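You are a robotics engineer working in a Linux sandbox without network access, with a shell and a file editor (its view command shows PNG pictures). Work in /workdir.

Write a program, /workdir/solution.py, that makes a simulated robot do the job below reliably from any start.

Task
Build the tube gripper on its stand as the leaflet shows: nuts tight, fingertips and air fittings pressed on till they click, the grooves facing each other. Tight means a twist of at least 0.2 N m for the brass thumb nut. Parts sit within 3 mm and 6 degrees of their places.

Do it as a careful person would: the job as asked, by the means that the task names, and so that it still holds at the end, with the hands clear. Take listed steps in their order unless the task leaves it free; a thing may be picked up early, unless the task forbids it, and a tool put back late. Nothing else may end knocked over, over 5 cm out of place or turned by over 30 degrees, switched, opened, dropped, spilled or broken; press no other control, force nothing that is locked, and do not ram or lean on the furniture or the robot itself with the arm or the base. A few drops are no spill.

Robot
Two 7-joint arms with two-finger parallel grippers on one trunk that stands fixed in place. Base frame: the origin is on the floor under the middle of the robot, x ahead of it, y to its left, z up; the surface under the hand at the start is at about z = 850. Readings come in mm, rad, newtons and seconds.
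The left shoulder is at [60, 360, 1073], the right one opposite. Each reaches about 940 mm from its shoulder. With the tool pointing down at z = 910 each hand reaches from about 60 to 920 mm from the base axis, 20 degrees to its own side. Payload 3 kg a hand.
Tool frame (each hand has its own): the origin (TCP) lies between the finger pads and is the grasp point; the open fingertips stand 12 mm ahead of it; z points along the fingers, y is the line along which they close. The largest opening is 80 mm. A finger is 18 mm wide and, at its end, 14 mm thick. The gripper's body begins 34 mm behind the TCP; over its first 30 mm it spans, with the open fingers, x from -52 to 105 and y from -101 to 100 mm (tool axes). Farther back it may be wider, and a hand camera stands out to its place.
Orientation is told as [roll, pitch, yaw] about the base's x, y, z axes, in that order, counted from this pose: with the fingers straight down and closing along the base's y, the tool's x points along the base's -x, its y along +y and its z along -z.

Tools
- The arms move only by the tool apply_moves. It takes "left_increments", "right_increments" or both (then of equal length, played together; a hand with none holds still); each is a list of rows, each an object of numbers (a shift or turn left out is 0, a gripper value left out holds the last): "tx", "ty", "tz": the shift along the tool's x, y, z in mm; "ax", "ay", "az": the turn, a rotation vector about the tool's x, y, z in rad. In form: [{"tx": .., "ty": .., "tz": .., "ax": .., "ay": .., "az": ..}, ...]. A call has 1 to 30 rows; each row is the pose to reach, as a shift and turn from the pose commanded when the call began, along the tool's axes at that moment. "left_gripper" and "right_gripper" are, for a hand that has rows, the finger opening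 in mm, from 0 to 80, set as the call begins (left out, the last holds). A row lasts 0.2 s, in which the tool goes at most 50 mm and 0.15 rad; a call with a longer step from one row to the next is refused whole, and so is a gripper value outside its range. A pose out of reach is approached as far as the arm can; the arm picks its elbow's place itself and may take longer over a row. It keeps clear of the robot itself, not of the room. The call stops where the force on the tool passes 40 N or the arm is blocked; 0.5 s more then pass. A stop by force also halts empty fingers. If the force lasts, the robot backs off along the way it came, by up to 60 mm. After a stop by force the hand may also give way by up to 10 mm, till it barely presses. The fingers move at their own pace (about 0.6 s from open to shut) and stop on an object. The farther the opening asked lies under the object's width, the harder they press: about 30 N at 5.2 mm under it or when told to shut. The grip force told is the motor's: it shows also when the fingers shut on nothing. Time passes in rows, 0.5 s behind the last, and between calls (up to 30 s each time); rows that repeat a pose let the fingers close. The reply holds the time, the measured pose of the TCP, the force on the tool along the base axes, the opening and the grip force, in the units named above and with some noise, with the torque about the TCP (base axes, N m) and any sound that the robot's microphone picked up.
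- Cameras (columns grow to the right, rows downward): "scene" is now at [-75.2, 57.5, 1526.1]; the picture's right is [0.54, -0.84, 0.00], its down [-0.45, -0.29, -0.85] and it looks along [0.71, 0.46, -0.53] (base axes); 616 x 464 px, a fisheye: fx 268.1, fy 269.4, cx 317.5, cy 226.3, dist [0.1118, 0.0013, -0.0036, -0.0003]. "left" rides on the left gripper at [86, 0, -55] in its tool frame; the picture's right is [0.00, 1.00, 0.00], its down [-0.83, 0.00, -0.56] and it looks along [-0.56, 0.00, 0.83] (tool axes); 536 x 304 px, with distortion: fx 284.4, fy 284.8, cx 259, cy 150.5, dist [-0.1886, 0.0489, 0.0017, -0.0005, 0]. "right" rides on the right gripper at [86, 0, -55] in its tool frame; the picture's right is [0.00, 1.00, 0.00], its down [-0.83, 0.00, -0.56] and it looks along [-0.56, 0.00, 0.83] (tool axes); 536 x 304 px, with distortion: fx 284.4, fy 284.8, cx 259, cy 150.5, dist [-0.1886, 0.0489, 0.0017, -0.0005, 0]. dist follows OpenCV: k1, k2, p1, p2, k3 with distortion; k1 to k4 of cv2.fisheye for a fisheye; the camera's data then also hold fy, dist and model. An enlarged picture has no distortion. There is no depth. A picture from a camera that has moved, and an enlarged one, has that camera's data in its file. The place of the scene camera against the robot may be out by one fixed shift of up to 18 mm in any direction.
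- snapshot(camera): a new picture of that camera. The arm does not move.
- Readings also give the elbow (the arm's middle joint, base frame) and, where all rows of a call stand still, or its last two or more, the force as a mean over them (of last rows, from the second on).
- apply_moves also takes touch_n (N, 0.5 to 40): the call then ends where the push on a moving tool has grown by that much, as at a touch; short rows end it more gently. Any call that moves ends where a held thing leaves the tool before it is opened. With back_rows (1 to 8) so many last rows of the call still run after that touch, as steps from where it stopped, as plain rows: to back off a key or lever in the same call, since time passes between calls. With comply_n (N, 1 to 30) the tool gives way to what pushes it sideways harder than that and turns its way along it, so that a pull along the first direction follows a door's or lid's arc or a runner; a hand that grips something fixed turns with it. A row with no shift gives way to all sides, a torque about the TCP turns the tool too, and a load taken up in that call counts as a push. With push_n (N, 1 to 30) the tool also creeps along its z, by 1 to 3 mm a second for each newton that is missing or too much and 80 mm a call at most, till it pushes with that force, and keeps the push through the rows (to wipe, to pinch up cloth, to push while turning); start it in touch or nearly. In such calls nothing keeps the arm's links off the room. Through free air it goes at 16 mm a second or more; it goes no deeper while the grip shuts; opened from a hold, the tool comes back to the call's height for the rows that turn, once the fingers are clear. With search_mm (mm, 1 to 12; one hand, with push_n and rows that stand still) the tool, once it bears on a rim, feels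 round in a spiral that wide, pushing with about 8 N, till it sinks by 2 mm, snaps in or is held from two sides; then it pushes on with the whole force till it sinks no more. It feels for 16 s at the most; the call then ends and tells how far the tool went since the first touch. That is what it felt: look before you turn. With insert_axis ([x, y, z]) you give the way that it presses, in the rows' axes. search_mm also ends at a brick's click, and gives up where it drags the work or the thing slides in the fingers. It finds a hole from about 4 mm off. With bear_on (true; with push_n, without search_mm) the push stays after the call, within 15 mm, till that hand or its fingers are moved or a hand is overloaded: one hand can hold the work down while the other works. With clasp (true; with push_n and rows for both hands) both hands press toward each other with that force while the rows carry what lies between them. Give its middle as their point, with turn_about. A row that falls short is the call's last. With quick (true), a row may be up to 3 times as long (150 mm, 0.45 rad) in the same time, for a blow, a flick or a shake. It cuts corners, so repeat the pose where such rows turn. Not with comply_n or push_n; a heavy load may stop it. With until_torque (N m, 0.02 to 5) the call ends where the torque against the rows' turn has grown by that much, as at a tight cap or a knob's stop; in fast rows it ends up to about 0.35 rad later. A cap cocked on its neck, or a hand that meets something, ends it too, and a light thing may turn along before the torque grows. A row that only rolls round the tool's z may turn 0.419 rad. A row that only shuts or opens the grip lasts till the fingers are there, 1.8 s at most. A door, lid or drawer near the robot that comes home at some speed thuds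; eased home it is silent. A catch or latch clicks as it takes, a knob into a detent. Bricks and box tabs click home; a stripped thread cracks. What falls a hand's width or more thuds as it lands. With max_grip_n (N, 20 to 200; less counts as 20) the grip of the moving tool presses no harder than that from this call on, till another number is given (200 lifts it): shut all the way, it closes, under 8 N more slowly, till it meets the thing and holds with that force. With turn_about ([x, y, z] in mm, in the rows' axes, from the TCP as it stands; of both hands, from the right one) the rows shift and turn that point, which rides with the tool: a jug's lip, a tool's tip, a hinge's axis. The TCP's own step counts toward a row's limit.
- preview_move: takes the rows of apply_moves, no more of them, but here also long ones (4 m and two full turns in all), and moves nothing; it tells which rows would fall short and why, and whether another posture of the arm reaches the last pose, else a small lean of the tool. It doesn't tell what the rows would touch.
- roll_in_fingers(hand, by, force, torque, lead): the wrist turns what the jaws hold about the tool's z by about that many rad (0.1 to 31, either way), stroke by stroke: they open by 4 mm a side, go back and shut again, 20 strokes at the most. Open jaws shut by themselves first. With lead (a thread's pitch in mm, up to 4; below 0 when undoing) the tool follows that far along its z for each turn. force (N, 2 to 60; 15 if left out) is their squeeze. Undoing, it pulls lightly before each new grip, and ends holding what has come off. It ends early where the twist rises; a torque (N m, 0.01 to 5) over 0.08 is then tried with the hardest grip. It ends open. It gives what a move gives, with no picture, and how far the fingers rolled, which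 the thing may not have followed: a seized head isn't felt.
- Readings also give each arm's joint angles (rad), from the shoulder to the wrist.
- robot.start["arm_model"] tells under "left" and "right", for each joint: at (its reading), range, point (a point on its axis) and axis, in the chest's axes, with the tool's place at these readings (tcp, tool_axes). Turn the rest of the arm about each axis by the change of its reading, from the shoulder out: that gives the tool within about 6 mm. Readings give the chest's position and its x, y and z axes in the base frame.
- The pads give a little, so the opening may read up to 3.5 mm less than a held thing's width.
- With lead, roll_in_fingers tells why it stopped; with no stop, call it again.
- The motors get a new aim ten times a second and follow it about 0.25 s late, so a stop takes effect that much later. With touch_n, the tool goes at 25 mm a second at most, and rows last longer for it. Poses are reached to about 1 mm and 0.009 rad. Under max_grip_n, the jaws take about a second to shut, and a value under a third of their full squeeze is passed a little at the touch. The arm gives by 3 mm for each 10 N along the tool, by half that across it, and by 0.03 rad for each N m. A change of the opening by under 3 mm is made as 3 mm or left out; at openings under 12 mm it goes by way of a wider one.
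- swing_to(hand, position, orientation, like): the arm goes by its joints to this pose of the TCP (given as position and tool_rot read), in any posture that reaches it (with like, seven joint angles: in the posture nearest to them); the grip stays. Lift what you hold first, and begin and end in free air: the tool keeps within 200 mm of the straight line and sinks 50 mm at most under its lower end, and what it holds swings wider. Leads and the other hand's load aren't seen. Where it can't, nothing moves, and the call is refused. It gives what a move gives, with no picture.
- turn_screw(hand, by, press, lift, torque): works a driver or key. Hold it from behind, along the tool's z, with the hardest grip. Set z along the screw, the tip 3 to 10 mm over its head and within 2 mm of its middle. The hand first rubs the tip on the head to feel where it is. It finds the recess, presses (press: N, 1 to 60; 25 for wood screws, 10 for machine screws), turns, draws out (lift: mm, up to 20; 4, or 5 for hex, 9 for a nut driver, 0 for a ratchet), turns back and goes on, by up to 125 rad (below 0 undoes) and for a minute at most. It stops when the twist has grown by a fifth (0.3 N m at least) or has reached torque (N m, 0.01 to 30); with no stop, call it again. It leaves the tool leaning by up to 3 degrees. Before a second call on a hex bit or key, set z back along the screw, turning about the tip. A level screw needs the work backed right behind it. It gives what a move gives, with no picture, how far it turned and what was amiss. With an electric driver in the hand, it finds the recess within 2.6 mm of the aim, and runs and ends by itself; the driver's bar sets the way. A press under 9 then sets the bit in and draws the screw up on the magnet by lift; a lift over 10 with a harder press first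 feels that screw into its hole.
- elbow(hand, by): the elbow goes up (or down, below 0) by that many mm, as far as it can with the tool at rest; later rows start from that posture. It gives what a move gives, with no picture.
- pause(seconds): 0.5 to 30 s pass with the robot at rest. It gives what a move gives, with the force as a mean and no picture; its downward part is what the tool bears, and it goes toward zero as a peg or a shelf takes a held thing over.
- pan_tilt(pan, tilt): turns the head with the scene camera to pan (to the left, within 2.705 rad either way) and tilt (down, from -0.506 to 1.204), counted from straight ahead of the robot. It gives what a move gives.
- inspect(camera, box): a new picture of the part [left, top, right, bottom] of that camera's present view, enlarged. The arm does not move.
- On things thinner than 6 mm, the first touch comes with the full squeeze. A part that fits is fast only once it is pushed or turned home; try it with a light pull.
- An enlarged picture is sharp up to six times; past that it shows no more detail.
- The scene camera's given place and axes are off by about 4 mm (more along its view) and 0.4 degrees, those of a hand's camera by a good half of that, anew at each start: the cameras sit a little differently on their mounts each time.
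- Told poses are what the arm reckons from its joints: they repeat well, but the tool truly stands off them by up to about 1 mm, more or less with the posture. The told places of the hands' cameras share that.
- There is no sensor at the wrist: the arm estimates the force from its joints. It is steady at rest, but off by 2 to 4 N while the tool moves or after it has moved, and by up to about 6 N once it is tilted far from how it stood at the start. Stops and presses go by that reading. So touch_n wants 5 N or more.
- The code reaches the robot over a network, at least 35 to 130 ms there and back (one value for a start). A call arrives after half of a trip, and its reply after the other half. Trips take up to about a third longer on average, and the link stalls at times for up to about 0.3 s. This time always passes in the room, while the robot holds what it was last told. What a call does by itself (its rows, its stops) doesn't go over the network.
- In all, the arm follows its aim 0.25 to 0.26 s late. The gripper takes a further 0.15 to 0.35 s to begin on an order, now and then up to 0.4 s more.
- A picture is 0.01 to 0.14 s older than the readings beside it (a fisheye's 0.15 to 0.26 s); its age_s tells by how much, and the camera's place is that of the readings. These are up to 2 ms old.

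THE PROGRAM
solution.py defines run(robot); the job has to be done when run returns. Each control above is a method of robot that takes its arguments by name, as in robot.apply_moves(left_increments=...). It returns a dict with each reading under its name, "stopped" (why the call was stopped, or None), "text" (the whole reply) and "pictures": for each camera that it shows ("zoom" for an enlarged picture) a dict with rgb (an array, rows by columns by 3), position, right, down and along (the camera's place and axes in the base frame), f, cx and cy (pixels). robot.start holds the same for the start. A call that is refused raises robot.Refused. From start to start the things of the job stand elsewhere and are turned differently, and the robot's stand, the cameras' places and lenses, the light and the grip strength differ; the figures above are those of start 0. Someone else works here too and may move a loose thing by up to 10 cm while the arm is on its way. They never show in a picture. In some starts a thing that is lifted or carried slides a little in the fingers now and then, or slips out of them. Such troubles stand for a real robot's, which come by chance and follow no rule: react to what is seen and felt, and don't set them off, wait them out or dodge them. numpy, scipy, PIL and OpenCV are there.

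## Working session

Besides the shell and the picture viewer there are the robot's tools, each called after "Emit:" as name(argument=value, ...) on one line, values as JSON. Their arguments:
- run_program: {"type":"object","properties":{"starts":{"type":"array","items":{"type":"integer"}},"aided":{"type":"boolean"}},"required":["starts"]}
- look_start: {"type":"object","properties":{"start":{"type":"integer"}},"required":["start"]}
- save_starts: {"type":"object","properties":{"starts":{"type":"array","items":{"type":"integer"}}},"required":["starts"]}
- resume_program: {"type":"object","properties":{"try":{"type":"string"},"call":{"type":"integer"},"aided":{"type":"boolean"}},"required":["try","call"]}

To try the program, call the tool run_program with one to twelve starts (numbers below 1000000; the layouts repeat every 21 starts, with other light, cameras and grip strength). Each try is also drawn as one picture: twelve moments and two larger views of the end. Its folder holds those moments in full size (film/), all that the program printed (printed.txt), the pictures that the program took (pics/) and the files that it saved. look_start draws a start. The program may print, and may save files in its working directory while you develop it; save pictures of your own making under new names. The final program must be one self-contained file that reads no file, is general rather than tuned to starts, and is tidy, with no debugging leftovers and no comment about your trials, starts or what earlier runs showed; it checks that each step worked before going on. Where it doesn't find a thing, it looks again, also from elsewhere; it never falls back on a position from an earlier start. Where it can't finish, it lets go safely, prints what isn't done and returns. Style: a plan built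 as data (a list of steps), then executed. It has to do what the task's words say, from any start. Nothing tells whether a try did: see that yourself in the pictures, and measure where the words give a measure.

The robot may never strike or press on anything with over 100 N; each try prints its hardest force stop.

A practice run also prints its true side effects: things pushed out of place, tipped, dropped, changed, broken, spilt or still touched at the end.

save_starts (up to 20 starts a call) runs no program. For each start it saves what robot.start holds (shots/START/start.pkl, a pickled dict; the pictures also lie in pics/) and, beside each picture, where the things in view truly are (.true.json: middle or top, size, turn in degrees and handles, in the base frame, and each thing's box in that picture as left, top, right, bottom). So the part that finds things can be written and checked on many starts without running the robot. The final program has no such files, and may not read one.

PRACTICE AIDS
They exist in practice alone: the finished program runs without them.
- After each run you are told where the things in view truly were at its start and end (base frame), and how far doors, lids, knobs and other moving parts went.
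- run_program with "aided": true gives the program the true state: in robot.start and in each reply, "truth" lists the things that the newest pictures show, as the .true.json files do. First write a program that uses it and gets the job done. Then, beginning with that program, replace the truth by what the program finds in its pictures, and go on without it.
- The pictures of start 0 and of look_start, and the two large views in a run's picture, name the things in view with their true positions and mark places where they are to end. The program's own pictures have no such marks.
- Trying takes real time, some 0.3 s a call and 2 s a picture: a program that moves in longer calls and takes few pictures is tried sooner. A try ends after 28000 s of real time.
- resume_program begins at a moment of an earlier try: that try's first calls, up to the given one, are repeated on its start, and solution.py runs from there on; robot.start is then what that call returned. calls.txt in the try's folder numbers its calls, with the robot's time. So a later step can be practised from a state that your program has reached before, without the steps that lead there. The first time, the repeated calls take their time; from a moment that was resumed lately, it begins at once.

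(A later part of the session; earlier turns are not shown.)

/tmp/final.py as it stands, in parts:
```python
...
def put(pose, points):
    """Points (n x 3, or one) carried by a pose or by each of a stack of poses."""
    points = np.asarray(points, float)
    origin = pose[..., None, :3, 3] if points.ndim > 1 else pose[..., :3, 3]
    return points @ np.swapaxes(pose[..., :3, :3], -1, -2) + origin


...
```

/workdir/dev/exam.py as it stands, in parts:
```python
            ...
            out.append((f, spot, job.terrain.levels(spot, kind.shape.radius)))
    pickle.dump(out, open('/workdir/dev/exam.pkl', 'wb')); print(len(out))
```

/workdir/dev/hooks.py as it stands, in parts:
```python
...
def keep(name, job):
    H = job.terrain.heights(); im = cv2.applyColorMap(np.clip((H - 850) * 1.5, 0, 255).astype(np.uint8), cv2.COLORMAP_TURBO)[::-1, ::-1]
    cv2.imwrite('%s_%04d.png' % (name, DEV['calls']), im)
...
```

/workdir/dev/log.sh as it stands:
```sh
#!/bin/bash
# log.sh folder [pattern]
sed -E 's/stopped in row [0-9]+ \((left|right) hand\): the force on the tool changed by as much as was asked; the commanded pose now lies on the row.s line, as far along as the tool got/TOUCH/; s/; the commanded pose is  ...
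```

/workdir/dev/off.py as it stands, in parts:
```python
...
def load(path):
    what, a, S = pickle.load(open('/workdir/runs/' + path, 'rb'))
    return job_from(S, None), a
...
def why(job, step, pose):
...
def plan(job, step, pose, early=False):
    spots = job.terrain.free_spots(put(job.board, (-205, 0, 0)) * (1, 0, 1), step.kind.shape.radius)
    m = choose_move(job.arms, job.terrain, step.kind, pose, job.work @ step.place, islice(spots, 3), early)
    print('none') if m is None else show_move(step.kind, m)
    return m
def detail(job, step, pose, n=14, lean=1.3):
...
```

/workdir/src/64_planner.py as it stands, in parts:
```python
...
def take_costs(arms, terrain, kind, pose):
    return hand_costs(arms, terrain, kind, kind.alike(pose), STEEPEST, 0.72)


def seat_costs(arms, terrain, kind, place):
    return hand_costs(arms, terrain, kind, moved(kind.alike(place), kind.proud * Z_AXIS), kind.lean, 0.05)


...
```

```bash
cd /workdir; cat src/60_terrain.py src/15_consts.py src/40_fit.py
```

```text
# ---------------------------------------------------------------- what is in the hand's way

SPARE = 10.0  # by how much the jaws open wider than the part
FINGER = skin([((-9, 9), (0, 14 + SPARE / 2), (-6, 12)), ((-10.5, 10.5), (0, 25 + SPARE / 2), (-34, -15))], 6.5)
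FINGERS = np.vstack([FINGER, FINGER * (1, -1, 1)])
SPREAD = np.repeat([Y_AXIS, -Y_AXIS], len(FINGER), 0) / 2
HAND = skin([((-19, 19), (-101, 101), (-60, -34)), ((-25, 25), (-101, 101), (-105, -62)), ((-52, -28), (-15, 15), (-83, -47)),
             ((76, 96), (-15, 15), (-84, -51)), ((96, 110), (-15, 15), (-84, -66)), ((30, 76), (-15, 15), (-100, -73)),
             ((-44, 44), (-44, 44), (-290, -110))], 19)
NOTHING = np.zeros((0, 3))
TIGHT, ROOMY, WIDE = 1.5, 5.0, 20.0  # clearances in mm


class Terrain:
    """Heights over the bench: the known shapes are the ground, and seen points stand for everything else."""

    CELL, CORNER, SIZE = 1.5, np.array([200, -800]), np.array([600, 1200])

    def __init__(self):
        self.points, self.colours = NOTHING, NOTHING
        self.build([])

    def cells(self, points):
        cells = np.clip((points[..., :2] - self.CORNER) / self.CELL + 0.5, 0, self.SIZE - 1).astype(int)
        return cells[..., 0], cells[..., 1]

    def spread(self, heights, margin):
        size = 2 * round(margin / self.CELL) + 1
        return cv2.dilate(heights, cv2.getStructuringElement(cv2.MORPH_ELLIPSE if 3 < size < 20 else cv2.MORPH_RECT, (size, size)))

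    def build(self, things):
        """Make the ground from pairs of shape and pose."""
        self.ground, self.maps = np.full(self.SIZE, TABLE, np.float32), {}
        pieces = [put(pose, piece) for shape, pose in things for piece in shape.pieces]
        for corners in sorted(pieces, key=lambda corners: corners[:, 2].max()):
            outline = cv2.convexHull(np.int32((corners[:, 1::-1] - self.CORNER[::-1]) / self.CELL * 16))
            cv2.fillConvexPoly(self.ground, outline, float(corners[:, 2].max()), shift=4)

    def forget(self, which):
        self.points, self.colours, self.maps = self.points[~which], self.colours[~which], {}

    def add(self, points, colours):
        inside = ((points[:, :2] > self.CORNER) & (points[:, :2] < self.CORNER + self.CELL * self.SIZE)).all(1)
        self.points, self.colours, self.maps = np.vstack([self.points, points[inside]]), np.vstack([self.colours, colours[inside]]), {}

    def rises(self):
        """How high each point stands over the ground about it."""
        return self.points[:, 2] - self.spread(self.ground, 4.5)[self.cells(self.points)]

    def loose(self):
        """Which of the points are neither on the ground nor on the gripper that is being built."""
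        rises = self.rises()
        return rises > np.where(self.points[:, 2] - rises > BOARD + 25, 100, 5)

    def heights(self, margin=0):
        """The highest thing within the margin of each cell; gaps between seen edges count as filled, and so does all behind a big thing."""
        if not self.maps:
            points = self.points[self.loose()]
            seen = np.full(self.SIZE, TABLE, np.float32)
            np.maximum.at(seen, self.cells(points), points[:, 2])
            tall = np.where(seen > TABLE + 66, seen, np.float32(TABLE))
            filled = [-self.spread(-self.spread(layer, gap), gap) for layer, gap in ((seen, 7), (tall, 30))]
            behind = np.maximum.accumulate(np.where(filled[1] > TABLE + 100, filled[1], np.float32(TABLE)))
            filled.append(self.spread(-self.spread(-behind, 30), 30))
            self.maps[0] = np.maximum(self.ground, self.spread(np.max(filled, 0), 1.5))
        if margin not in self.maps:
            self.maps[margin] = self.spread(self.maps[0], margin)
        return self.maps[margin]

    def above(self, points, margin):
        """How far the lowest of each set of points is above all that lies within the margin."""
        return (points[..., 2] - self.heights(margin)[self.cells(points)]).min(-1, initial=np.inf)

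    def headroom(self, tools, widths, margin, load=NOTHING):
        """How far the hand, open for parts of these widths, could sink from each pose and still keep the margin."""
        result = np.zeros(len(tools))
        for first in range(0, len(tools), 200):
            some = slice(first, first + 200)
            poses, fingers = tools[some], FINGERS + np.broadcast_to(widths, len(tools))[some, None, None] * SPREAD
            groups = (fingers, margin), (load, margin), (HAND, margin + 7)
            result[some] = np.min([self.above(put(poses, points), room) - room / 2 for points, room in groups], 0)
        return result

    def under(self, point, height):
        """The point at that height over the ground under this one."""
        return np.append(point[:2], self.ground[self.cells(point)] + height)

    def levels(self, spot, radius):
        """The heights of the ground about the spot, the widest first."""
        heights, counts = np.unique(self.ground[self.cells(spot + np.vstack([circle(8) * radius, circle(8) * radius / 3]))], return_counts=True)
        return heights[np.argsort(-counts)[:3]]

    def candidates(self, kind, among):
        """Spots where some of those seen points have the colour and the height of that kind of part."""
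        rises = self.rises()
        alike = np.any([coloured(self.colours, name) for name in kind.colours.split()], 0)
        points = thinned(self.points[among & alike & (rises > kind.heights[0]) & (rises < kind.heights[1])], 2.5)
        spots, radius = [], kind.shape.radius
        while len(points):
            counts = neighbours(points[:, :2], points[:, :2], radius)
            if counts.max() < radius / 6:
                break
            group = norm(points[:, :2] - points[counts.argmax(), :2], axis=1) <= radius
            spots.append(np.percentile(points[group], (3, 97), axis=0).mean(0))
            points = points[~group]
        return spots

    def open_ways(self, corners, length, goal):
        """Shifts along the ground for a thing with these corners: first those that take it into the open and towards the goal."""
        ways = circle(16)
        cells = self.cells(corners + length * ways[:, None, None] * np.array([0.2, 0.5, 1])[:, None, None])
        steps = [np.clip(np.abs(self.heights(margin)[cells] - corners[:, 2].min()) - 2, 0, 6) for margin in (0, 0, ROOMY, WIDE)]
        return length * ways[np.argsort(np.mean(steps, (0, 2, 3)) - 0.4 * ways @ unit(goal - corners.mean(0)))]

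    def free_spots(self, near, radius):
        """Level places with room round them, the best first."""
        heights = self.heights()
        level = self.spread(heights, 1.5) + self.spread(-heights, 1.5) < 1
        room = cv2.distanceTransform(np.uint8(level & (heights < BOARD + 1)), cv2.DIST_L2, 5) * self.CELL
        spots = near + np.array(list(product(range(-30, 300, 10), range(-300, 301, 10), [0])))
        spots[:, 2], room = heights[self.cells(spots)], room[self.cells(spots)]
        cost = norm(spots[:, :2] - near[:2], axis=1) / 100 + np.maximum(radius + 50 - room, 0) / 8 + np.where(room > radius + 10, 0, np.inf)
        while np.isfinite(cost.min()):
            spot = spots[cost.argmin()]
            yield spot
            cost[norm(spots - spot, axis=1) < 110] = np.inf
# ---------------------------------------------------------------- colours, heights and the hand's camera

COLOURS = {  # lowest and highest hue (degrees), saturation and value
    "orange": ((5, 0.5, 0.15), (31, 1, 1)),
    "yellow": ((31, 0.45, 0.1), (85, 1, 1)),
    "green": ((120, 0.13, 0.15), (190, 0.7, 0.8)),
    "blue": ((200, 0.34, 0.1), (240, 1, 1)),
    "metal": ((0, 0, 0.2), (360, 0.3, 1)),
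    "dark": ((0, 0, 0), (360, 0.4, 0.55)),
}
TABLE, BOARD = 851.0, 859.0  # heights of the bench and of the kit's board, as the arms reckon them
CAMERA = from_axes((0, 1, 0), (-0.8268, 0, -0.5625), (-0.5625, 0, 0.8268), (85.7, 0, -55.2))  # in the tool's frame
# ---------------------------------------------------------------- finding a shape's pose in pictures

FINE = (2, 1.3, 0.9, 0.6, 0.5, 0.4)  # reaches for a pose that is nearly known


@dataclass
class Fit:
    pose: np.ndarray
    share: float
    score: float
    colour: float

    @property
    def hue(self):
        """A factor for the right colours, which highlights may hide in part."""
        return min(1, self.colour / 0.5)

    @property
    def sure(self):
        return self.share > 0.55


def edge_matches(shape, pose, view, reach):
    """For each edge point in sight: the point, its sideways direction, how far off (mm) the picture's edge lies, how sure that is, and its length."""
    points, pieces, shown = shape.outline(put(inv(pose), view.eye))
    points, pieces = put(pose, points[shown]), pieces[shown] @ pose[:3, :3].T
    shown = view.shows(points)
    points, pieces = points[shown], pieces[shown]
    pixels, scale = view.pixels(points), view.scale(points)
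    run = view.pixels(points + pieces / 2) - view.pixels(points - pieces / 2)
    ahead = unit(run)
    across = ahead[:, ::-1] * (-1, 1)
    steps = np.arange(-reach - 1, reach + 1.1, 0.5)
    grid = pixels[:, None, None] + steps[:, None, None] * across[:, None, None] + np.array([[-1.5], [0], [1.5]]) * ahead[:, None, None]
    strips = np.sqrt(view.colours(grid) + 15) * 22
    profile = strips.mean(2)
    slope = norm(profile[:, 2:] - profile[:, :-2], axis=-1)
    slope = np.maximum(slope - norm(strips[:, 1:-1, 2] - strips[:, 1:-1, 0], axis=-1) * 0.4, 0)
    peaks = (slope[:, 1:-1] >= slope[:, :-2]) & (slope[:, 1:-1] > slope[:, 2:])
    merit = peaks * slope[:, 1:-1] / (slope[:, 1:-1] + 12) * np.exp(-(steps[2:-2] / reach) ** 2 * 1.4)
    best, index = merit.argmax(1) + 1, np.arange(len(points))
    before, at, after = (slope[index, best + step] for step in (-1, 0, 1))
    offset = steps[1:-1][best] + np.clip(0.25 * (before - after) / np.minimum(before - 2 * at + after, -1e-6), -0.3, 0.3)
    depthward = -(across * (pixels - view.centre)).sum(1) / view.focal
    sideways = np.column_stack([across, depthward]) @ view.pose[:3, :3].T
    sure = np.clip((at - 1.5) / 4, 0, 1) * (merit.max(1) > 0)
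    return points, sideways, offset / scale, sure, norm(run, axis=1) / scale, scale


def refine(shape, pose, views, slack=(8, 8, 8, 0.3, 0.3, 0.3), reaches=(3, 2, 1.3, 0.9, 0.6, 0.5), axes=np.eye(3), play=0.01):
    """The fit in which the shape's edges lie on those in the views.

    slack: how far the given pose may be off, in mm and rad along and about the axes; reaches: how far (mm) each round looks for edges;
    play: how far (mm) each view may be shifted against the others.
    """
    stiffness = np.diag(1 / np.square([*slack, *[play] * 3 * len(views)]))
    change = np.zeros(len(stiffness))
    shifts = change[6:].reshape(-1, 3)
    for reach in reaches:
        pivot = put(pose, shape.middle)
        found = [edge_matches(shape, own, view, float(np.clip(round(reach * view.scale(pivot)), 2, 30)))
                 for own, view in zip(moved(pose, shifts), views)]
        points, sideways, offset, sure, length, scale = map(np.concatenate, zip(*found))
        jacobian = np.hstack([sideways @ axes, np.cross(points - pivot, sideways) @ axes, block_diag(*(matches[1] for matches in found))])
        spread = np.maximum(0.3 * reach, 0.6 / scale)
        step = np.zeros_like(change)
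        for _ in range(4):
            weight = 0.1 * sure * length / (spread ** 2 + (offset - jacobian @ step) ** 2)
            step = np.linalg.solve((jacobian.T * weight) @ jacobian + stiffness, (jacobian.T * weight) @ offset - stiffness @ change)
        change += step
        pose = frame(pivot + axes @ step[:3], axes @ step[3:6]) @ moved(pose, -pivot)
    return Fit(pose, *evidence(shape, moved(pose, shifts), views))


def evidence(shape, poses, views):
    """How well each view bears its pose out: the share of edge found, the found less the missing length (mm), and the share of right colours."""
    found = [edge_matches(shape, pose, view, 4.0) for pose, view in zip(poses, views)]
    _, _, offset, sure, length, scale = map(np.concatenate, zip(*found))
    support = sure * np.exp(-(offset / (0.25 + 0.8 / scale)) ** 2)
    right = [np.zeros(0)]
    for (pose, view), (name, spots) in product(zip(poses, views), shape.paints):
        spots = put(pose, spots[~hidden(spots, put(inv(pose), view.eye), shape.solids)])
        right.append(coloured(view.colours(view.pixels(spots[view.shows(spots)])), name))
    right = np.concatenate(right)
    return support @ length / max(length.sum(), 22 * len(views)), (support - 0.4) @ length / len(views), (right.sum() + 0.5) / (len(right) + 0.5)


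def likely_poses(shape, poses, view, span, count):
    """Those of the poses whose outlines match the view best when each may slide by up to span on its level."""
    poses = poses.copy()
    middle = put(poses, shape.middle).mean(0)
    grain = shape.radius / 24
    zoom, shift = 1 / (grain * view.scale(middle)), int(span / grain) + 1
    half = 40 + shift
    origin = view.pixels(middle) - half / zoom
    image = cv2.GaussianBlur(np.sqrt(np.float32(view.image) + 15) * 22, (0, 0), 0.45 / zoom)
    image = cv2.warpAffine(image, np.column_stack([zoom * np.eye(2), -zoom * origin]), (2 * half, 2 * half), borderMode=cv2.BORDER_REPLICATE)
    slopes = np.stack([cv2.Sobel(image, -1, 1, 0), cv2.Sobel(image, -1, 0, 1)], -1) / 8
    whole = np.square(slopes).sum((2, 3)) + 1e-6
    maps = []
    for across in circle(24)[:12, :2]:
        part = np.square(slopes @ across).sum(2)
        answer = np.float32((part / whole) ** 5 * part / (part + 6))
        answer = cv2.GaussianBlur(cv2.dilate(answer, np.ones((2, 2))), (0, 0), 0.9)
        maps.append(answer - 0.6 * cv2.blur(answer, (15, 15)) - 0.15)
    windows = sliding_window_view(np.float32(maps), (2 * shift + 1,) * 2, axis=(1, 2))
    scores = []
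    for some in np.array_split(poses, len(poses) // 100 + 1):
        points, pieces, shown = shape.outline(put(inv(some), view.eye))
        pixels = view.pixels(put(some, points))
        runs = view.pixels(put(some, points + pieces)) - pixels
        bins = np.round(np.arctan2(runs[..., 0], -runs[..., 1]) * 12 / np.pi).astype(int) % 12
        cells = np.clip(np.round((pixels - origin) * zoom).astype(int) - shift, 0, windows.shape[1] - 1)
        for pose, seen, length, way, cell in zip(some, shown, np.float32(norm(runs, axis=-1)), bins, cells):
            table = np.tensordot(length[seen], windows[way[seen], cell[seen, 1], cell[seen, 0]], 1)
            scores.append(table.max())
            slide = np.array(np.unravel_index(table.argmax(), table.shape))[::-1] - shift
            centre = put(pose, shape.middle)
            pose[:3, 3] += view.on_level(view.pixels(centre) + slide / zoom, centre[2]) - centre
    return poses[np.argsort(scores)[::-1][:count]]


def best_fit(shape, guesses, views, **options):
    """The best of the fits that start from these guesses."""
    return max((refine(shape, guess, views, **options) for guess in guesses), key=lambda fit: fit.score * fit.hue)


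def nudged(shape, pose, shifts=(), turns=()):
    """The pose, and the poses got by each of these shifts and turns about the shape's middle, either way."""
    pivot = put(pose, shape.middle)
    steps = [frame(pivot + side * np.array(shift)) for shift in shifts for side in (-1, 1)]
    steps += [frame(pivot, side * np.array(turn)) for turn in turns for side in (-1, 1)]
    return [pose] + [step @ moved(pose, -pivot) for step in steps]
```

```bash
cd /workdir; cat dev/off.py; cat src/32_models.py | sed -n 1,107p; ls runs/038_start97/fits | head -80 | tr '\n' ' '
```

```text
import sys, pickle, numpy as np
OFFLINE = True
exec(compile(open('/workdir/solution.py').read(), 'solution.py', 'exec'))
def load(path):
    what, a, S = pickle.load(open('/workdir/runs/' + path, 'rb'))
    return job_from(S, None), a
KINDS = {k.name: k for k in (BODY, FINGER_KIND, NUT, TIP, FITTING, SENSOR)}
def loadfit(path):
    what, name, pose, prior, small, _ = pickle.load(open('/workdir/runs/' + path, 'rb'))
    return KINDS[name], pose, prior, [view_from(t) for t in small]
def pr(kind, f, tag=''):
    print(tag, 'share %.2f score %.0f col %.2f' % (f.share, f.score, f.colour), put(f.pose, kind.shape.middle).round(1), f.pose[2, :3], 'low %.1f' % put(f.pose, kind.shape.corners)[:, 2].min(), 'yaw %.1f' % np.degrees(heading(f.pose[:3, 0])))
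def why(job, step, pose):
    kind = step.kind; G, W, D = kind.grasps; place = job.work @ step.place
    for name, poses, lean, skew in (('take', kind.alike(pose), STEEPEST, .5), ('seat', moved(kind.alike(place), kind.proud * Z_AXIS), kind.lean, .05)):
        c = hand_costs(job.arms, job.terrain, kind, poses, lean, skew)
        for arm, ca in zip(job.arms, c):
            i, j = np.nonzero(np.isfinite(ca)); T = poses[i] @ G[j]
            ang = sorted({(int(round(np.degrees(heading(-t[:3, 0])) / 15) * 15), int(round(np.degrees(np.arccos(min(1, -t[2, 2])) * np.sign(t[2, 0] + 1e-6)) / 5) * 5)) for t in T})
            by = {}
            for h, s in ang: by.setdefault(h, []).append(s)
            print(name, arm.side, len(i), 'min %.1f' % ca.min(), {h: (s[0], s[-1]) for h, s in by.items()} if len(by) < 12 else 'many')
def plan(job, step, pose, early=False):
    spots = job.terrain.free_spots(put(job.board, (-205, 0, 0)) * (1, 0, 1), step.kind.shape.radius)
    m = choose_move(job.arms, job.terrain, step.kind, pose, job.work @ step.place, islice(spots, 3), early)
    print('none') if m is None else show_move(step.kind, m)
    return m
def detail(job, step, pose, n=14, lean=1.3):
    kind = step.kind; G, W, D = kind.grasps; S = kind.alike(pose); t = job.terrain
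    T = (S[:, None] @ G).reshape(-1, 4, 4); Wd = np.tile(W, len(S))
    ok = (-T[:, 2, 2] > np.cos(lean)) & (np.abs(T[:, 2, 1]) < .5); T, Wd = T[ok], Wd[ok]
    f = np.concatenate([t.above(put(T[i:i+200], FINGERS + Wd[i:i+200, None, None] * SPREAD), TIGHT) - TIGHT / 2 for i in range(0, len(T), 200)])
    h = np.concatenate([t.above(put(T[i:i+200], HAND), TIGHT + 7) - (TIGHT + 7) / 2 for i in range(0, len(T), 200)])
    for arm in job.arms:
        keep = np.argsort(-np.minimum(f, h))[:600]
        ang, room = arm.chain.solve(T[keep]); wr = t.above(arm.chain.wrist(ang), 45)
        print(arm.side); c = 0; seen = set()
        for k, a, r, w in zip(keep, ang, room, wr):
            key = (int(round(np.degrees(heading(-T[k][:3, 0])))), int(round(np.degrees(np.arccos(min(1, -T[k][2, 2])) * np.sign(T[k][2, 0] + 1e-6)))))
            if r < 0 or key in seen: continue
            seen.add(key); c += 1
            print('  head/slant', key, 'w', Wd[k], 'tcp', T[k][:3, 3].round(), 'fingers %.1f hand %.1f room %.2f wrist %.0f' % (f[k], h[k], r, w), a)
            if c >= n: break
# ---------------------------------------------------------------- the kit's things, each in its own frame with z up as built

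def board_shape():
    shape = Shape(10)
    shape.block((-125, 125), (-310, 310), (-8, 0))
    shape.step = 3
    shape.block((-79, -48.5), (-282, -122), (0, 12), corner=2)
    for y, radius in ((-135, 4.3), (-179, 4.3), (-223, 6.3), (-267, 6.3)):
        shape.ring(-64, y, 12, radius)
    return shape


def stand_shape():
    shape = Shape(4)
    shape.block((-95, 95), (-57.5, 57.5), (0, 16.5), fillet=2.5, corner=2.5)
    shape.step = 1.5
    for x, radius in ((-42, 4), (42, 6)):
        shape.rod(x, 12.5, (16.5, 28.3), radius)
        shape.ring(x, 12.5, 30, radius - 1.5)
    return shape


def body_shape():
    shape = Shape(4)
    shape.block((-72, 72), (-38, 38), (0, 19), corner=4, bottom=True)
    shape.block((-72, 72), (-5, 37.5), (19, 39.3), fillet=1.2, corner=1.2)
    for side in (-1, 1):
        shape.step = 3
        shape.block((8.2 * side, 68.1 * side), (5.05, 26.95), (41, 46.8))
        shape.step = 1.8
        shape.rod(58 * side, 16, (46.8, 66), 3)
        shape.ring(58 * side, 16, 67, 1.95)
        shape.rod(32 * side, 16, (46.8, 52.8), 2)
        shape.ring(18 * side, -26, 19, 4.1)
        shape.ring(54 * side, -26, 19, 6.15)
    shape.paints.append(("dark", np.array(list(product((-66, -36, 0, 36, 66), (-30, -18), (19,))))))
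    return shape


def finger_shape():
    shape = Shape(2)
    shape.block((0, 56), (-9.05, 9.05), (0, 9), corner=2, bottom=True)
    shape.block((0, 10), (-8.9, 8.9), (9, 42.2), fillet=0.6, corner=0.6)
    shape.block((2.5, 7.5), (-5, 5), (42.2, 52.8))
    shape.block((3.7, 6.3), (-3.8, 3.8), (52.8, 54))
    for (x, radius), z in product(((21, 2.2), (47, 3.2)), (0, 9)):
        shape.ring(x, 0, z, radius)
    return shape


def tip_shape():
    shape = Shape(1.5)
    outline = [(9.6, -10), (-9.6, -10), (-9.6, -6), (-3.8, 0), (-9.6, 6), (-9.6, 10), (9.6, 10)]
    shape.rim(outline, 0)
    shape.rim(outline, 22)
    shape.rim([(0.2, -5.2), (5.6, -5.2), (5.6, 5.2), (0.2, 5.2)], 0)
    for corner in outline:
        shape.line((*corner, 0), (*corner, 22))
    for side in (-1, 1):
        shape.solid([(x, side * y, z) for x, y in ((9.6, -1), (9.6, 10), (-9.6, 10), (-9.6, 6), (-2.8, -1)) for z in (0, 22)])
    faces = (4, 10, 11), (4, -10, 11), (9.6, 0, 11), (-9.6, 8, 11), (-9.6, -8, 11), (4, 0, 22), (-3, 7, 0), (-3, -7, 0)
    shape.paints.append(("orange", np.array(faces)))
    return shape


def nut_shape():
    shape = Shape(1.5)
    shape.rod(0, 0, (4, 16), 12.6, rims=(0, 1))
    shape.rod(0, 0, (0, 4), 7, rims=(0,))
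    shape.ring(0, 0, 16, 3.2)
    shape.ring(0, 0, 0, 3.2)
    shape.paints.append(("yellow", np.vstack([radius * circle(8) + (0, 0, z) for radius, z in ((9.5, 4), (12.6, 10), (9.5, 16))])))
    return shape


def fitting_shape():
    shape = Shape(1.2)
    shape.rod(0, 0, (1.2, 10), 4, colour="yellow")
    shape.ring(0, 0, 0, 3.1)
    shape.solid(np.vstack([3 * circle(6) + (0, 0, z) for z in (0, 1.2)]))
    shape.rod(0, 0, (10, 23.6), 7, rims=(0, 1))
    shape.rod(0, 0, (24, 28), 6.2, rims=(1,), colour="blue")
    shape.paints.append(("blue", 5 * circle(8) + (0, 0, 28)))
    return shape


def sensor_shape():
    shape = Shape(1.5)
    shape.rod(0, 0, (1.2, 22), 6, rims=(0,))
    shape.ring(0, 0, 5.2, 6)
    shape.solid(np.vstack([4.8 * circle(12) + (0, 0, z) for z in (0, 1.2)]))
    shape.rod(0, 0, (22, 37), 6.85, rims=(0,), colour="yellow")
    shape.rod(0, 0, (38, 43), 4, rims=(1,), colour="yellow")
    return shape


def pads_shape(gap):
    """The hand's own pads and fingers, in the tool's frame."""
    shape = Shape(1)
    for side in (-1, 1):
        face, inner, seam, back = (side * (gap / 2 + depth) for depth in (0.5, 3, 9.0, 14))
        shape.solid(list(product((-9, 9), (face, back), (-6, 9.1))))
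        shape.solid([(x, side * (gap / 2 + y), z) for x in (-10.5, 10.5) for y, z in ((10, -7), (15, -7), (25, -23), (25, -34), (12, -34))])
        shape.line((9, seam, -6), (9, seam, 9.1), 1.5)
        for x, z in ((9, 9.1), (9, -6), (-9, -6)):
            shape.line((x, inner, z), (x, seam, z))
    return shape
0106_examine.jpg 0116_examine.jpg 0116_examine.pkl 0134_examine.jpg 0134_examine.pkl 0137_pregrasp.jpg 0137_pregrasp.pkl 0146_in.jpg 0146_in.pkl 0171_examine.jpg 0171_examine.pkl 0191_examine.jpg 0191_examine.pkl 0194_pregrasp.jpg 0194_pregrasp.pkl 0203_in.jpg 0203_in.pkl 0216_examine.jpg 0216_examine.pkl 0223_pregrasp.jpg 0223_pregrasp.pkl 0231_work.jpg 0233_in.jpg 0233_in.pkl 0240_seat.jpg 0240_seat.pkl 0240_work.jpg 0256_examine.jpg 0256_examine.pkl 0259_pregrasp.jpg 0259_pregrasp.pkl 0267_seat.jpg 0267_seat.pkl 0267_work.jpg 0269_seat.jpg 0269_seat.pkl 0269_work.jpg 0278_examine.jpg 0278_examine.pkl 0296_examine.jpg 0296_examine.pkl 0313_examine.jpg 0313_examine.pkl 0331_examine.jpg 0331_examine.pkl 0351_examine.jpg 0351_examine.pkl 0462_examine.jpg 0462_examine.pkl 0469_pregrasp.jpg 0469_pregrasp.pkl 0477_work.jpg 0479_in.jpg 0479_in.pkl 0485_seat.jpg 0485_seat.pkl 0485_work.jpg 0494_seat.jpg 0494_seat.pkl 0494_work.jpg 0496_seat.jpg 0496_seat.pkl 0496_work.jpg 0505_examine.jpg 0505_examine.pkl 0508_pregrasp.jpg 0508_pregrasp.pkl 0516_work.jpg 0518_in.jpg 0518_in.pkl 0526_seat.jpg 0526_seat.pkl 0526_work.jpg 0529_seat.jpg 0529_seat.pkl 0529_work.jpg 0531_seat.jpg 0531_seat.pkl 0531_work.jpg 0540_examine.jpg 
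```

```bash
cd /workdir; W=220 dev/log.sh 038_start112 | tail -70
```

```text
 161 230s ===== body on the stand
 161 230s likely gripper body [(0.77, [796.0, 366.0]), (0.19, [585.0, 326.0]), (0.18, [1039.0, 507.0]), (0.16, [679.0, 549.0])]
 174 255s examine left gripper body 0.80 score 517 at [794.7 363.9 891.1] up [-0.01 0.02 1. ] low 857.0
 174 255s move left final width 42.5 tcp in part [-0. 16. 34.] pick [1. -79.] put [0. -90.] to [715. 59. 876.] up [0. 0. 1.] cpu 60 mem 183
 177 262s pregrasp gripper body 0.85 score 468 at [794.5 364.1 891.2] up [-0. 0. 1.] low 857.8 d [-0.2 0.21 -1.97] [-0.4 0.8 -0.1] deg
 182 271s descent None [0.38 0.06 -0.63] gap 43.8 42.5
 185 276s work 0.81 score 115 at [718.6 58.5 872.6] up [-0. 0. 1.] low 858.8 d [0.2 -0.12 -0.95] [0. -0. 0.1] deg
 187 279s in hand gripper body 0.86 score 331 at [715.1 57.9 930.3] up [0. -0. 1.] low 897.2 d [0.06 -0.42 0.32] [-0. 0.1 -0.4] deg
 187 279s room 23.04
 191 285s lower TOUCH [-0.05 0.33 1.12] [0.7, 1.7, -3.7]
 194 288s work 0.72 score 117 at [718.3 56.4 872.3] up [0. -0. 1.] low 858.5 d [-0.36 -2.11 -0.32] [-0. 0. -0.1] deg
 194 288s seat gripper body 0.72 score 309 at [715. 57.3 906.3] up [0.01 -0. 1. ] low 872.7 d [0.09 0.91 -0.92] [-0.4 0.1 0.6] deg
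 194 288s ===== right finger
 194 288s likely finger [(0.75, [553.0, 174.0]), (0.65, [599.0, 88.0]), (0.62, [632.0, -198.0]), (0.6, [552.0, 173.0])]
 203 319s examine left finger 0.85 score 154 at [552.8 173.4 858.5] up [0. -1. -0.01] low 849.7
 203 319s move right rest width 10 tcp in part [5. -8.2 36.8] pick [-25. -4.] put [55. -45.] to [480. -23. 853.] up [0. -0.18 0.98] cpu 85 mem 183
 210 341s pregrasp finger 0.81 score 117 at [553.2 173.2 859.6] up [-0.01 -1. 0. ] low 850.9 d [0.37 -0.14 -0.23] [-0.4 0.5 0.4] deg
 215 348s descent None [0.07 0.32 0.39] gap 9.3 10
 219 355s in hand finger 0.83 score 94 at [495.8 0.5 894.1] up [0.01 -0.18 0.98] low 865.8 d [-0.25 0.29 0.21] [0.3 -0.4 -0. ] deg
 227 376s swung right [-0.2 -0.58 -0.07 2.3 -0.04 1.42 -0.26]
 238 391s examine left finger 0.81 score 139 at [500.5 -5.4 877.3] up [-0. -0. 1.] low 850.2
 238 391s move left final width 18 tcp in part [5. 0. 32.] pick [0. 46.] put [-0. -90.] to [731. 45. 921.] up [0. -0. 1.] cpu 89 mem 183
 241 402s pregrasp finger 0.83 score 87 at [501.2 -4.8 876.4] up [-0. -0. 1.] low 849.4 d [0.75 0.57 -1.64] [0. 0.1 -0.1] deg
 246 410s descent None [-0.31 0.21 0.46] gap 17.7 18
 249 416s work 0.76 score 343 at [718.4 58.7 899.9] up [-0. 0. 1.] low 858.9 d [0.11 2.35 0.53] [0. -0. 0.7] deg
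 251 418s in hand finger 0.74 score 49 at [731.6 20.3 980. ] up [-0. -0. 1.] low 953.0 d [-0.03 0.44 0.59] [0.2 0. -0. ] deg
 251 418s room 18.86
 255 425s lower None [0.29 -0.58 0.42] [-1.3, 1.2, 5.5]
 258 428s work 0.83 score 230 at [718.6 58.8 900.4] up [-0. 0. 1.] low 859.5 d [0.26 0.07 0.5 ] [-0. 0. -0.2] deg
 258 428s seat finger 0.76 score 73 at [731.6 20. 949.2] up [-0. -0. 1.] low 922.2 d [0.29 -0.05 0.17] [0. 0.1 0. ] deg
 258 428s ===== left finger
 258 428s likely finger [(0.62, [632.0, -198.0]), (0.49, [641.0, -87.0]), (0.45, [657.0, -331.0]), (0.35, [608.0, -220.0])]
 263 462s swung left [-0.21 -0.58 -0.07 2.3 -0.04 1.42 -0.26]
 273 476s examine right finger 0.45 score 12 at [605.1 -196.2 912.4] up [0. 0.07 -1. ] low 885.1 UNSURE
 281 492s likely finger [(0.35, [608.0, -225.0]), (0.34, [608.0, -227.0]), (0.31, [641.0, 138.0]), (0.3, [901.0, 3.0])]
 291 526s examine right finger 0.49 score 29 at [609.3 -225.9 855.3] up [0.28 0.96 0.07] low 837.7 UNSURE
 291 526s likely finger [(0.42, [606.0, -228.0]), (0.31, [641.0, 138.0]), (0.3, [901.0, 3.0]), (0.29, [892.0, -14.0])]
 304 576s examine left finger 0.48 score 20 at [673.4 146.8 880. ] up [0.05 -0.05 -1. ] low 851.7 UNSURE
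 304 576s likely finger [(0.42, [606.0, -228.0]), (0.37, [609.0, 157.0]), (0.36, [591.0, 202.0]), (0.32, [594.0, -54.0])]
 313 615s examine left finger 0.50 score 24 at [596. 127.6 876.4] up [-0.03 0.13 -0.99] low 849.7 UNSURE
 313 615s likely finger [(0.52, [600.0, 8.0]), (0.42, [606.0, -228.0]), (0.3, [901.0, 3.0]), (0.3, [599.0, 115.0])]
 323 652s examine left finger 0.39 score -4 at [591.2 32.9 883.4] up [0.93 0.37 0.03] low 854.0 UNSURE
 373 720s swung left [-0.21 -0.58 -0.07 2.3 -0.04 1.42 -0.26]
 412 759s survey [733.91 57.14 859. ] -6.55 125846
 412 759s likely finger [(0.41, [822.0, 366.0]), (0.36, [609.0, 170.0]), (0.36, [594.0, 23.0]), (0.33, [582.0, -87.0])]
 426 804s examine left finger 0.44 score 12 at [811. 345.2 861.2] up [-0.05 -1. -0.07] low 852.2 UNSURE
 426 804s likely finger [(0.47, [813.0, 346.0]), (0.36, [609.0, 170.0]), (0.36, [594.0, 23.0]), (0.33, [582.0, -87.0])]
 435 843s examine left finger 0.42 score 8 at [812.3 339.2 860. ] up [0. 1. -0.09] low 849.9 UNSURE
 435 843s likely finger [(0.36, [609.0, 170.0]), (0.36, [594.0, 23.0]), (0.33, [582.0, -87.0]), (0.31, [632.0, -66.0])]
 444 883s examine left finger 0.44 score 13 at [602.7 30.6 880.3] up [0. 0.26 0.97] low 851.9 UNSURE
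 444 883s likely finger [(0.39, [600.0, 38.0]), (0.39, [733.0, 17.0]), (0.38, [726.0, -208.0]), (0.37, [602.0, 64.0])]
 453 920s examine left finger 0.50 score 34 at [583.9 39.2 887.1] up [0.15 0.42 0.9 ] low 855.4 UNSURE
 453 920s likely finger [(0.57, [631.0, -135.0]), (0.46, [719.0, 24.0]), (0.38, [726.0, -208.0]), (0.34, [848.0, -168.0])]
 458 956s swung left [-0.2 -0.58 -0.07 2.3 -0.04 1.42 -0.25]
 469 971s examine right finger 0.36 score -10 at [652.2 -123.3 883.6] up [-0. -0.03 -1. ] low 856.6 UNSURE
 479 993s swung right [-0.2 -0.58 -0.08 2.3 -0.04 1.42 -0.25]
 560 1080s survey [733.16 56.96 859. ] -6.51 107851
 560 1080s likely finger [(0.41, [609.0, 72.0]), (0.4, [581.0, -116.0]), (0.36, [611.0, 118.0]), (0.35, [608.0, 23.0])]
 574 1122s examine left finger 0.48 score 29 at [605.9 59. 875.7] up [-0. -0.41 0.91] low 847.5 UNSURE
 574 1122s likely finger [(0.32, [605.0, 118.0]), (0.31, [897.0, -73.0]), (0.3, [617.0, 541.0]), (0.28, [704.0, -238.0])]
 584 1157s examine left finger 0.48 score 29 at [602.7 85.8 877.9] up [-0. 0.27 0.96] low 849.7 UNSURE
 584 1157s likely finger [(0.46, [601.0, 86.0]), (0.31, [897.0, -73.0]), (0.3, [617.0, 541.0]), (0.28, [704.0, -238.0])]
 593 1188s examine left finger 0.46 score 16 at [591.9 95.3 879.2] up [-0.01 0.28 -0.96] low 852.4 UNSURE
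 593 1188s likely finger [(0.6, [639.0, -88.0]), (0.59, [577.0, -109.0]), (0.31, [897.0, -73.0]), (0.3, [617.0, 541.0])]
 608 1235s examine right finger 0.34 score -16 at [629.9 -110.1 897. ] up [0. -0.36 -0.93] low 870.4 UNSURE
 616 1251s likely finger [(0.44, [563.0, 2.0]), (0.44, [568.0, -74.0]), (0.37, [609.0, -226.0]), (0.36, [586.0, 98.0])]
 628 1293s examine left finger 0.36 score -10 at [576.3 21.5 891.5] up [0.73 0.57 -0.37] low 860.6 UNSURE
 628 1293s FAILED left finger
Stopped: found no finger that a hand could take
Not done: left finger, right thumb nut, left thumb nut, right fingertip, left fingertip, right air fitting, left air fitting, right jaw sensor, left jaw sensor
```

```bash
cd /workdir; W=220 dev/log.sh 038_start112 | head -30; for r in runs/*_start{28,49,70,91,7}; do echo $r; W=200 dev/log.sh $(basename $r) "likely finger |examine .* finger " | head -8; done 2>/dev/null | tail -60
```

```text
 2 3s swung left [-0.2 -0.58 -0.07 2.3 -0.04 1.42 -0.26]
 4 6s swung right [-0.19 -0.58 -0.08 2.3 -0.04 1.42 -0.25]
 7 7s calibrate 0.87
 10 10s calibrate 0.85
 12 13s board [734.05 69.03] 263.0 628.15
 91 98s survey [730.72 58.18 859. ] -4.87 115933
 104 121s examine left 0.87 score 291 at [718.4 58.7 872.4] up [0.01 0. 1. ] low 857.9
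 104 121s likely finger [(0.75, [553.0, 174.0]), (0.61, [632.0, -197.0]), (0.6, [552.0, 173.0]), (0.46, [564.0, 172.0])]
 104 121s likely thumb nut [(0.88, [819.0, 88.0]), (0.88, [819.0, 88.0]), (0.8, [834.0, -29.0]), (0.51, [640.0, -343.0])]
 104 121s likely fingertip [(0.7, [798.0, -92.0]), (0.62, [821.0, -173.0]), (0.61, [821.0, -172.0])]
 104 121s likely air fitting [(0.71, [632.0, 145.0]), (0.71, [632.0, 145.0]), (0.5, [687.0, -217.0]), (0.42, [828.0, -26.0])]
 104 121s likely jaw sensor [(0.66, [643.0, -312.0]), (0.51, [689.0, -181.0]), (0.4, [688.0, -214.0]), (0.23, [816.0, 88.0])]
 104 121s ===== thumb nut into the open
 114 159s examine left thumb nut 0.72 score 45 col 0.88 at [818. 89. 866.5] up [-0. 0.01 1. ] low 858.5
 114 159s future cost 2.36
 114 159s future cost 2.36
 122 171s ===== thumb nut into the open
 136 197s examine right thumb nut 0.73 score 46 col 0.96 at [832.8 -25.6 866.4] up [0.02 -0. 1. ] low 858.3
 136 197s future cost 0.42
 136 197s future cost 0.42
 144 209s ===== fingertip into the open
 154 220s examine right fingertip 0.90 score 74 col 0.87 at [799.5 -94.6 869.8] up [-0. -0. 1.] low 858.7
 154 220s future cost 1.03
 154 220s future cost 1.03
 161 230s ===== body on the stand
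 161 230s likely gripper body [(0.77, [796.0, 366.0]), (0.19, [585.0, 326.0]), (0.18, [1039.0, 507.0]), (0.16, [679.0, 549.0])]
 174 255s examine left gripper body 0.80 score 517 at [794.7 363.9 891.1] up [-0.01 0.02 1. ] low 857.0
 174 255s move left final width 42.5 tcp in part [-0. 16. 34.] pick [1. -79.] put [0. -90.] to [715. 59. 876.] up [0. 0. 1.] cpu 60 mem 183
 177 262s pregrasp gripper body 0.85 score 468 at [794.5 364.1 891.2] up [-0. 0. 1.] low 857.8 d [-0.2 0.21 -1.97] [-0.4 0.8 -0.1] deg
 182 271s descent None [0.38 0.06 -0.63] gap 43.8 42.5
runs/027_start28
 90 96s likely finger [(0.87, [553.0, 174.0]), (0.87, [553.0, 174.0]), (0.32, [918.0, -110.0]), (0.31, [1048.0, -237.0])]
 181 236s likely finger [(0.87, [553.0, 174.0]), (0.87, [553.0, 174.0]), (0.33, [1057.0, -224.0]), (0.27, [917.0, 297.0])]
 190 250s examine left finger 0.81 score 142 at [552.6 175. 858.9] up [0. -1. -0.01] low 850.0
 221 308s examine right finger 0.83 score 150 at [482.4 4.2 877.5] up [-0. 0.01 1. ] low 850.4
 245 349s likely finger [(0.33, [1057.0, -224.0]), (0.31, [585.0, 335.0]), (0.27, [917.0, 297.0]), (0.24, [905.0, -8.0])]
 245 349s likely finger [(0.33, [1057.0, -224.0]), (0.31, [585.0, 335.0]), (0.27, [917.0, 297.0]), (0.24, [905.0, -8.0])]
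 254 366s examine left finger 0.80 score 135 at [582.3 335.1 886.7] up [0.36 -0.18 0.92] low 850.7
 285 422s examine right finger 0.80 score 139 at [484.7 0.4 877.6] up [-0.01 0.01 1. ] low 850.4
runs/029_start49
 89 95s likely finger [(0.88, [553.0, 174.0]), (0.5, [563.0, -120.0]), (0.41, [636.0, 119.0]), (0.29, [647.0, -57.0])]
 191 266s likely finger [(0.7, [552.0, 173.0]), (0.7, [552.0, 173.0]), (0.33, [1058.0, -225.0]), (0.28, [764.0, 552.0])]
 200 287s examine left finger 0.80 score 139 at [553. 174.6 857.9] up [0. -1. -0.] low 849.0
 231 345s examine right finger 0.81 score 133 at [494.1 -106.4 878.2] up [0. -0. 1.] low 851.1
 255 388s likely finger [(0.33, [1058.0, -225.0]), (0.33, [585.0, 334.0]), (0.28, [764.0, 552.0]), (0.28, [919.0, 298.0])]
 255 388s likely finger [(0.33, [1058.0, -225.0]), (0.33, [585.0, 334.0]), (0.28, [764.0, 552.0]), (0.28, [919.0, 298.0])]
 264 416s examine left finger 0.79 score 133 at [582.6 334.5 885.9] up [0.35 -0.19 0.92] low 850.0
 294 476s examine right finger 0.82 score 137 at [492.6 -111.3 878.4] up [0. -0. 1.] low 851.4
runs/030_start49
runs/032_start70
 91 102s likely finger [(0.91, [551.0, 174.0]), (0.91, [552.0, 174.0]), (0.42, [636.0, 120.0]), (0.27, [689.0, -181.0])]
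 182 266s likely finger [(0.91, [551.0, 174.0]), (0.91, [552.0, 174.0]), (0.43, [997.0, -438.0]), (0.27, [1063.0, -222.0])]
 191 288s examine left finger 0.84 score 152 at [551.4 174.6 857.8] up [0. -1. -0.] low 849.0
 226 361s examine left finger 0.79 score 128 at [479.9 6.8 876.6] up [0. 0. 1.] low 849.6
 245 391s likely finger [(0.43, [997.0, -438.0]), (0.35, [583.0, 337.0]), (0.3, [633.0, 148.0]), (0.27, [1063.0, -222.0])]
 259 422s examine right finger 0.23 score -47 at [989.2 -416.6 870.5] up [-0.45 -0. -0.89] low 856.1 UNSURE
 259 422s likely finger [(0.35, [583.0, 337.0]), (0.3, [633.0, 148.0]), (0.26, [917.0, 297.0]), (0.26, [920.0, 297.0])]
 274 458s examine left finger 0.88 score 144 at [581.5 334.5 885.6] up [0.36 -0.18 0.92] low 849.6
runs/037_start91
 106 114s likely finger [(0.86, [552.0, 173.0]), (0.68, [554.0, 174.0]), (0.49, [1117.0, -242.0]), (0.45, [598.0, 67.0])]
 209 300s likely finger [(0.68, [550.0, 173.0]), (0.37, [1071.0, -211.0]), (0.35, [1061.0, -240.0]), (0.34, [1090.0, -385.0])]
 218 324s examine left finger 0.77 score 128 at [552.7 173.8 858.7] up [0. -1. -0.01] low 849.8
 247 380s examine right finger 0.82 score 136 at [483.7 -105. 877.6] up [-0. -0. 1.] low 850.6
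 273 430s likely finger [(0.41, [701.0, -182.0]), (0.37, [1071.0, -211.0]), (0.35, [1061.0, -240.0]), (0.34, [1090.0, -385.0])]
 286 464s examine right finger 0.26 score -50 at [688.5 -171.9 870.3] up [-0. 0.94 0.34] low 853.1 UNSURE
 286 464s likely finger [(0.38, [726.0, -410.0]), (0.37, [1071.0, -211.0]), (0.35, [1061.0, -240.0]), (0.34, [1090.0, -385.0])]
 297 492s examine right finger 0.25 score -41 at [755. -385.8 879.1] up [0.02 0.2 -0.98] low 851.5 UNSURE
runs/007_start7
runs/023_start7
 119 147s likely finger [(0.9, [552.0, 172.0]), (0.41, [1081.0, -203.0]), (0.39, [1098.0, -380.0]), (0.29, [882.0, -79.0])]
 128 162s examine left finger 0.83 score 148 at [552.9 173.2 858.7] up [0. -1. -0.01] low 849.9
 159 218s examine right finger 0.81 score 141 at [482.7 3.8 877.8] up [0.01 0.01 1. ] low 850.6
 183 264s likely finger [(0.41, [1081.0, -203.0]), (0.39, [1098.0, -380.0]), (0.37, [575.0, -148.0]), (0.33, [585.0, 333.0])]
 183 264s likely finger [(0.41, [1081.0, -203.0]), (0.39, [1098.0, -380.0]), (0.37, [575.0, -148.0]), (0.33, [585.0, 333.0])]
 183 264s likely finger [(0.41, [1081.0, -203.0]), (0.39, [1098.0, -380.0]), (0.37, [575.0, -148.0]), (0.33, [585.0, 333.0])]
 196 295s examine right finger 0.29 score -35 at [556.2 -127.5 865.9] up [-0.6 0.61 -0.52] low 853.5 UNSURE
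 196 295s likely finger [(0.41, [1081.0, -203.0]), (0.39, [1098.0, -380.0]), (0.33, [585.0, 333.0]), (0.31, [577.0, 7.0])]
```

```bash
cd /workdir/dev; cat t47.py; cat > /tmp/a1.py <<'EOF'
import sys; sys.path.insert(0,'/workdir/dev')
from off import *
job,a = load('038_start97/state/0351_nomove.pkl')
step,pose = a
print(pose.round(2))
print('low', put(pose, step.kind.shape.corners)[:,2].min())
why(job, step, pose)
print('take', take_costs(job.arms, job.terrain, step.kind, pose).min(), 'seat', seat_costs(job.arms, job.terrain, step.kind, job.work@step.place).min())
plan(job, step, pose)
detail(job, step, pose)
keep('/tmp/t', job)
EOF
python /tmp/a1.py
```

```text
from off import *
job,a=load('037_start91/state/0273_step.pkl'); t=job.terrain; kind=FINGER_KIND; radius=kind.shape.radius
c=t.candidates(kind,(np.abs(put(inv(job.board), t.points)[:, :2]) < (400, 540)).all(1))
for spot in [s for s in c if norm(s[:2]-(582,334))<60]:
    ring = spot + 0.6 * radius * circle(4)
    views=[v for v in [[view for view in views if view.shows(ring).sum() > 2] for views in job.scans] if v][-1][:3]
    print(spot,len(views),t.levels(spot,radius))
    fit = kind.recognise(views, spot, 0.7 * radius + 3, t.levels(spot, radius)[:2], False); pr(kind,fit)
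    f2 = kind.recognise(views, spot, 0.7 * radius + 3, t.levels(spot, radius)[:2], True); pr(kind,f2)
    middle=put(fit.pose,kind.shape.middle); about = t.loose() & (norm(t.points[:, :2] - middle[:2], axis=1) < 1.3 * radius)
    print('alone',(job.points_on(kind.shape, fit.pose, 6)[about].sum() + 1) / (about.sum() + 1))
[[ -0.     0.98  -0.21 580.6 ]
 [  0.     0.21   0.98 -28.42]
 [  1.     0.    -0.   858.88]
 [  0.     0.     0.     1.  ]]Traceback (most recent call last):
  File "/tmp/a1.py", line 6, in <module>
    print('low', put(pose, step.kind.shape.corners)[:,2].min())
                           ^^^^^^^^^
AttributeError: 'int' object has no attribute 'kind'
```

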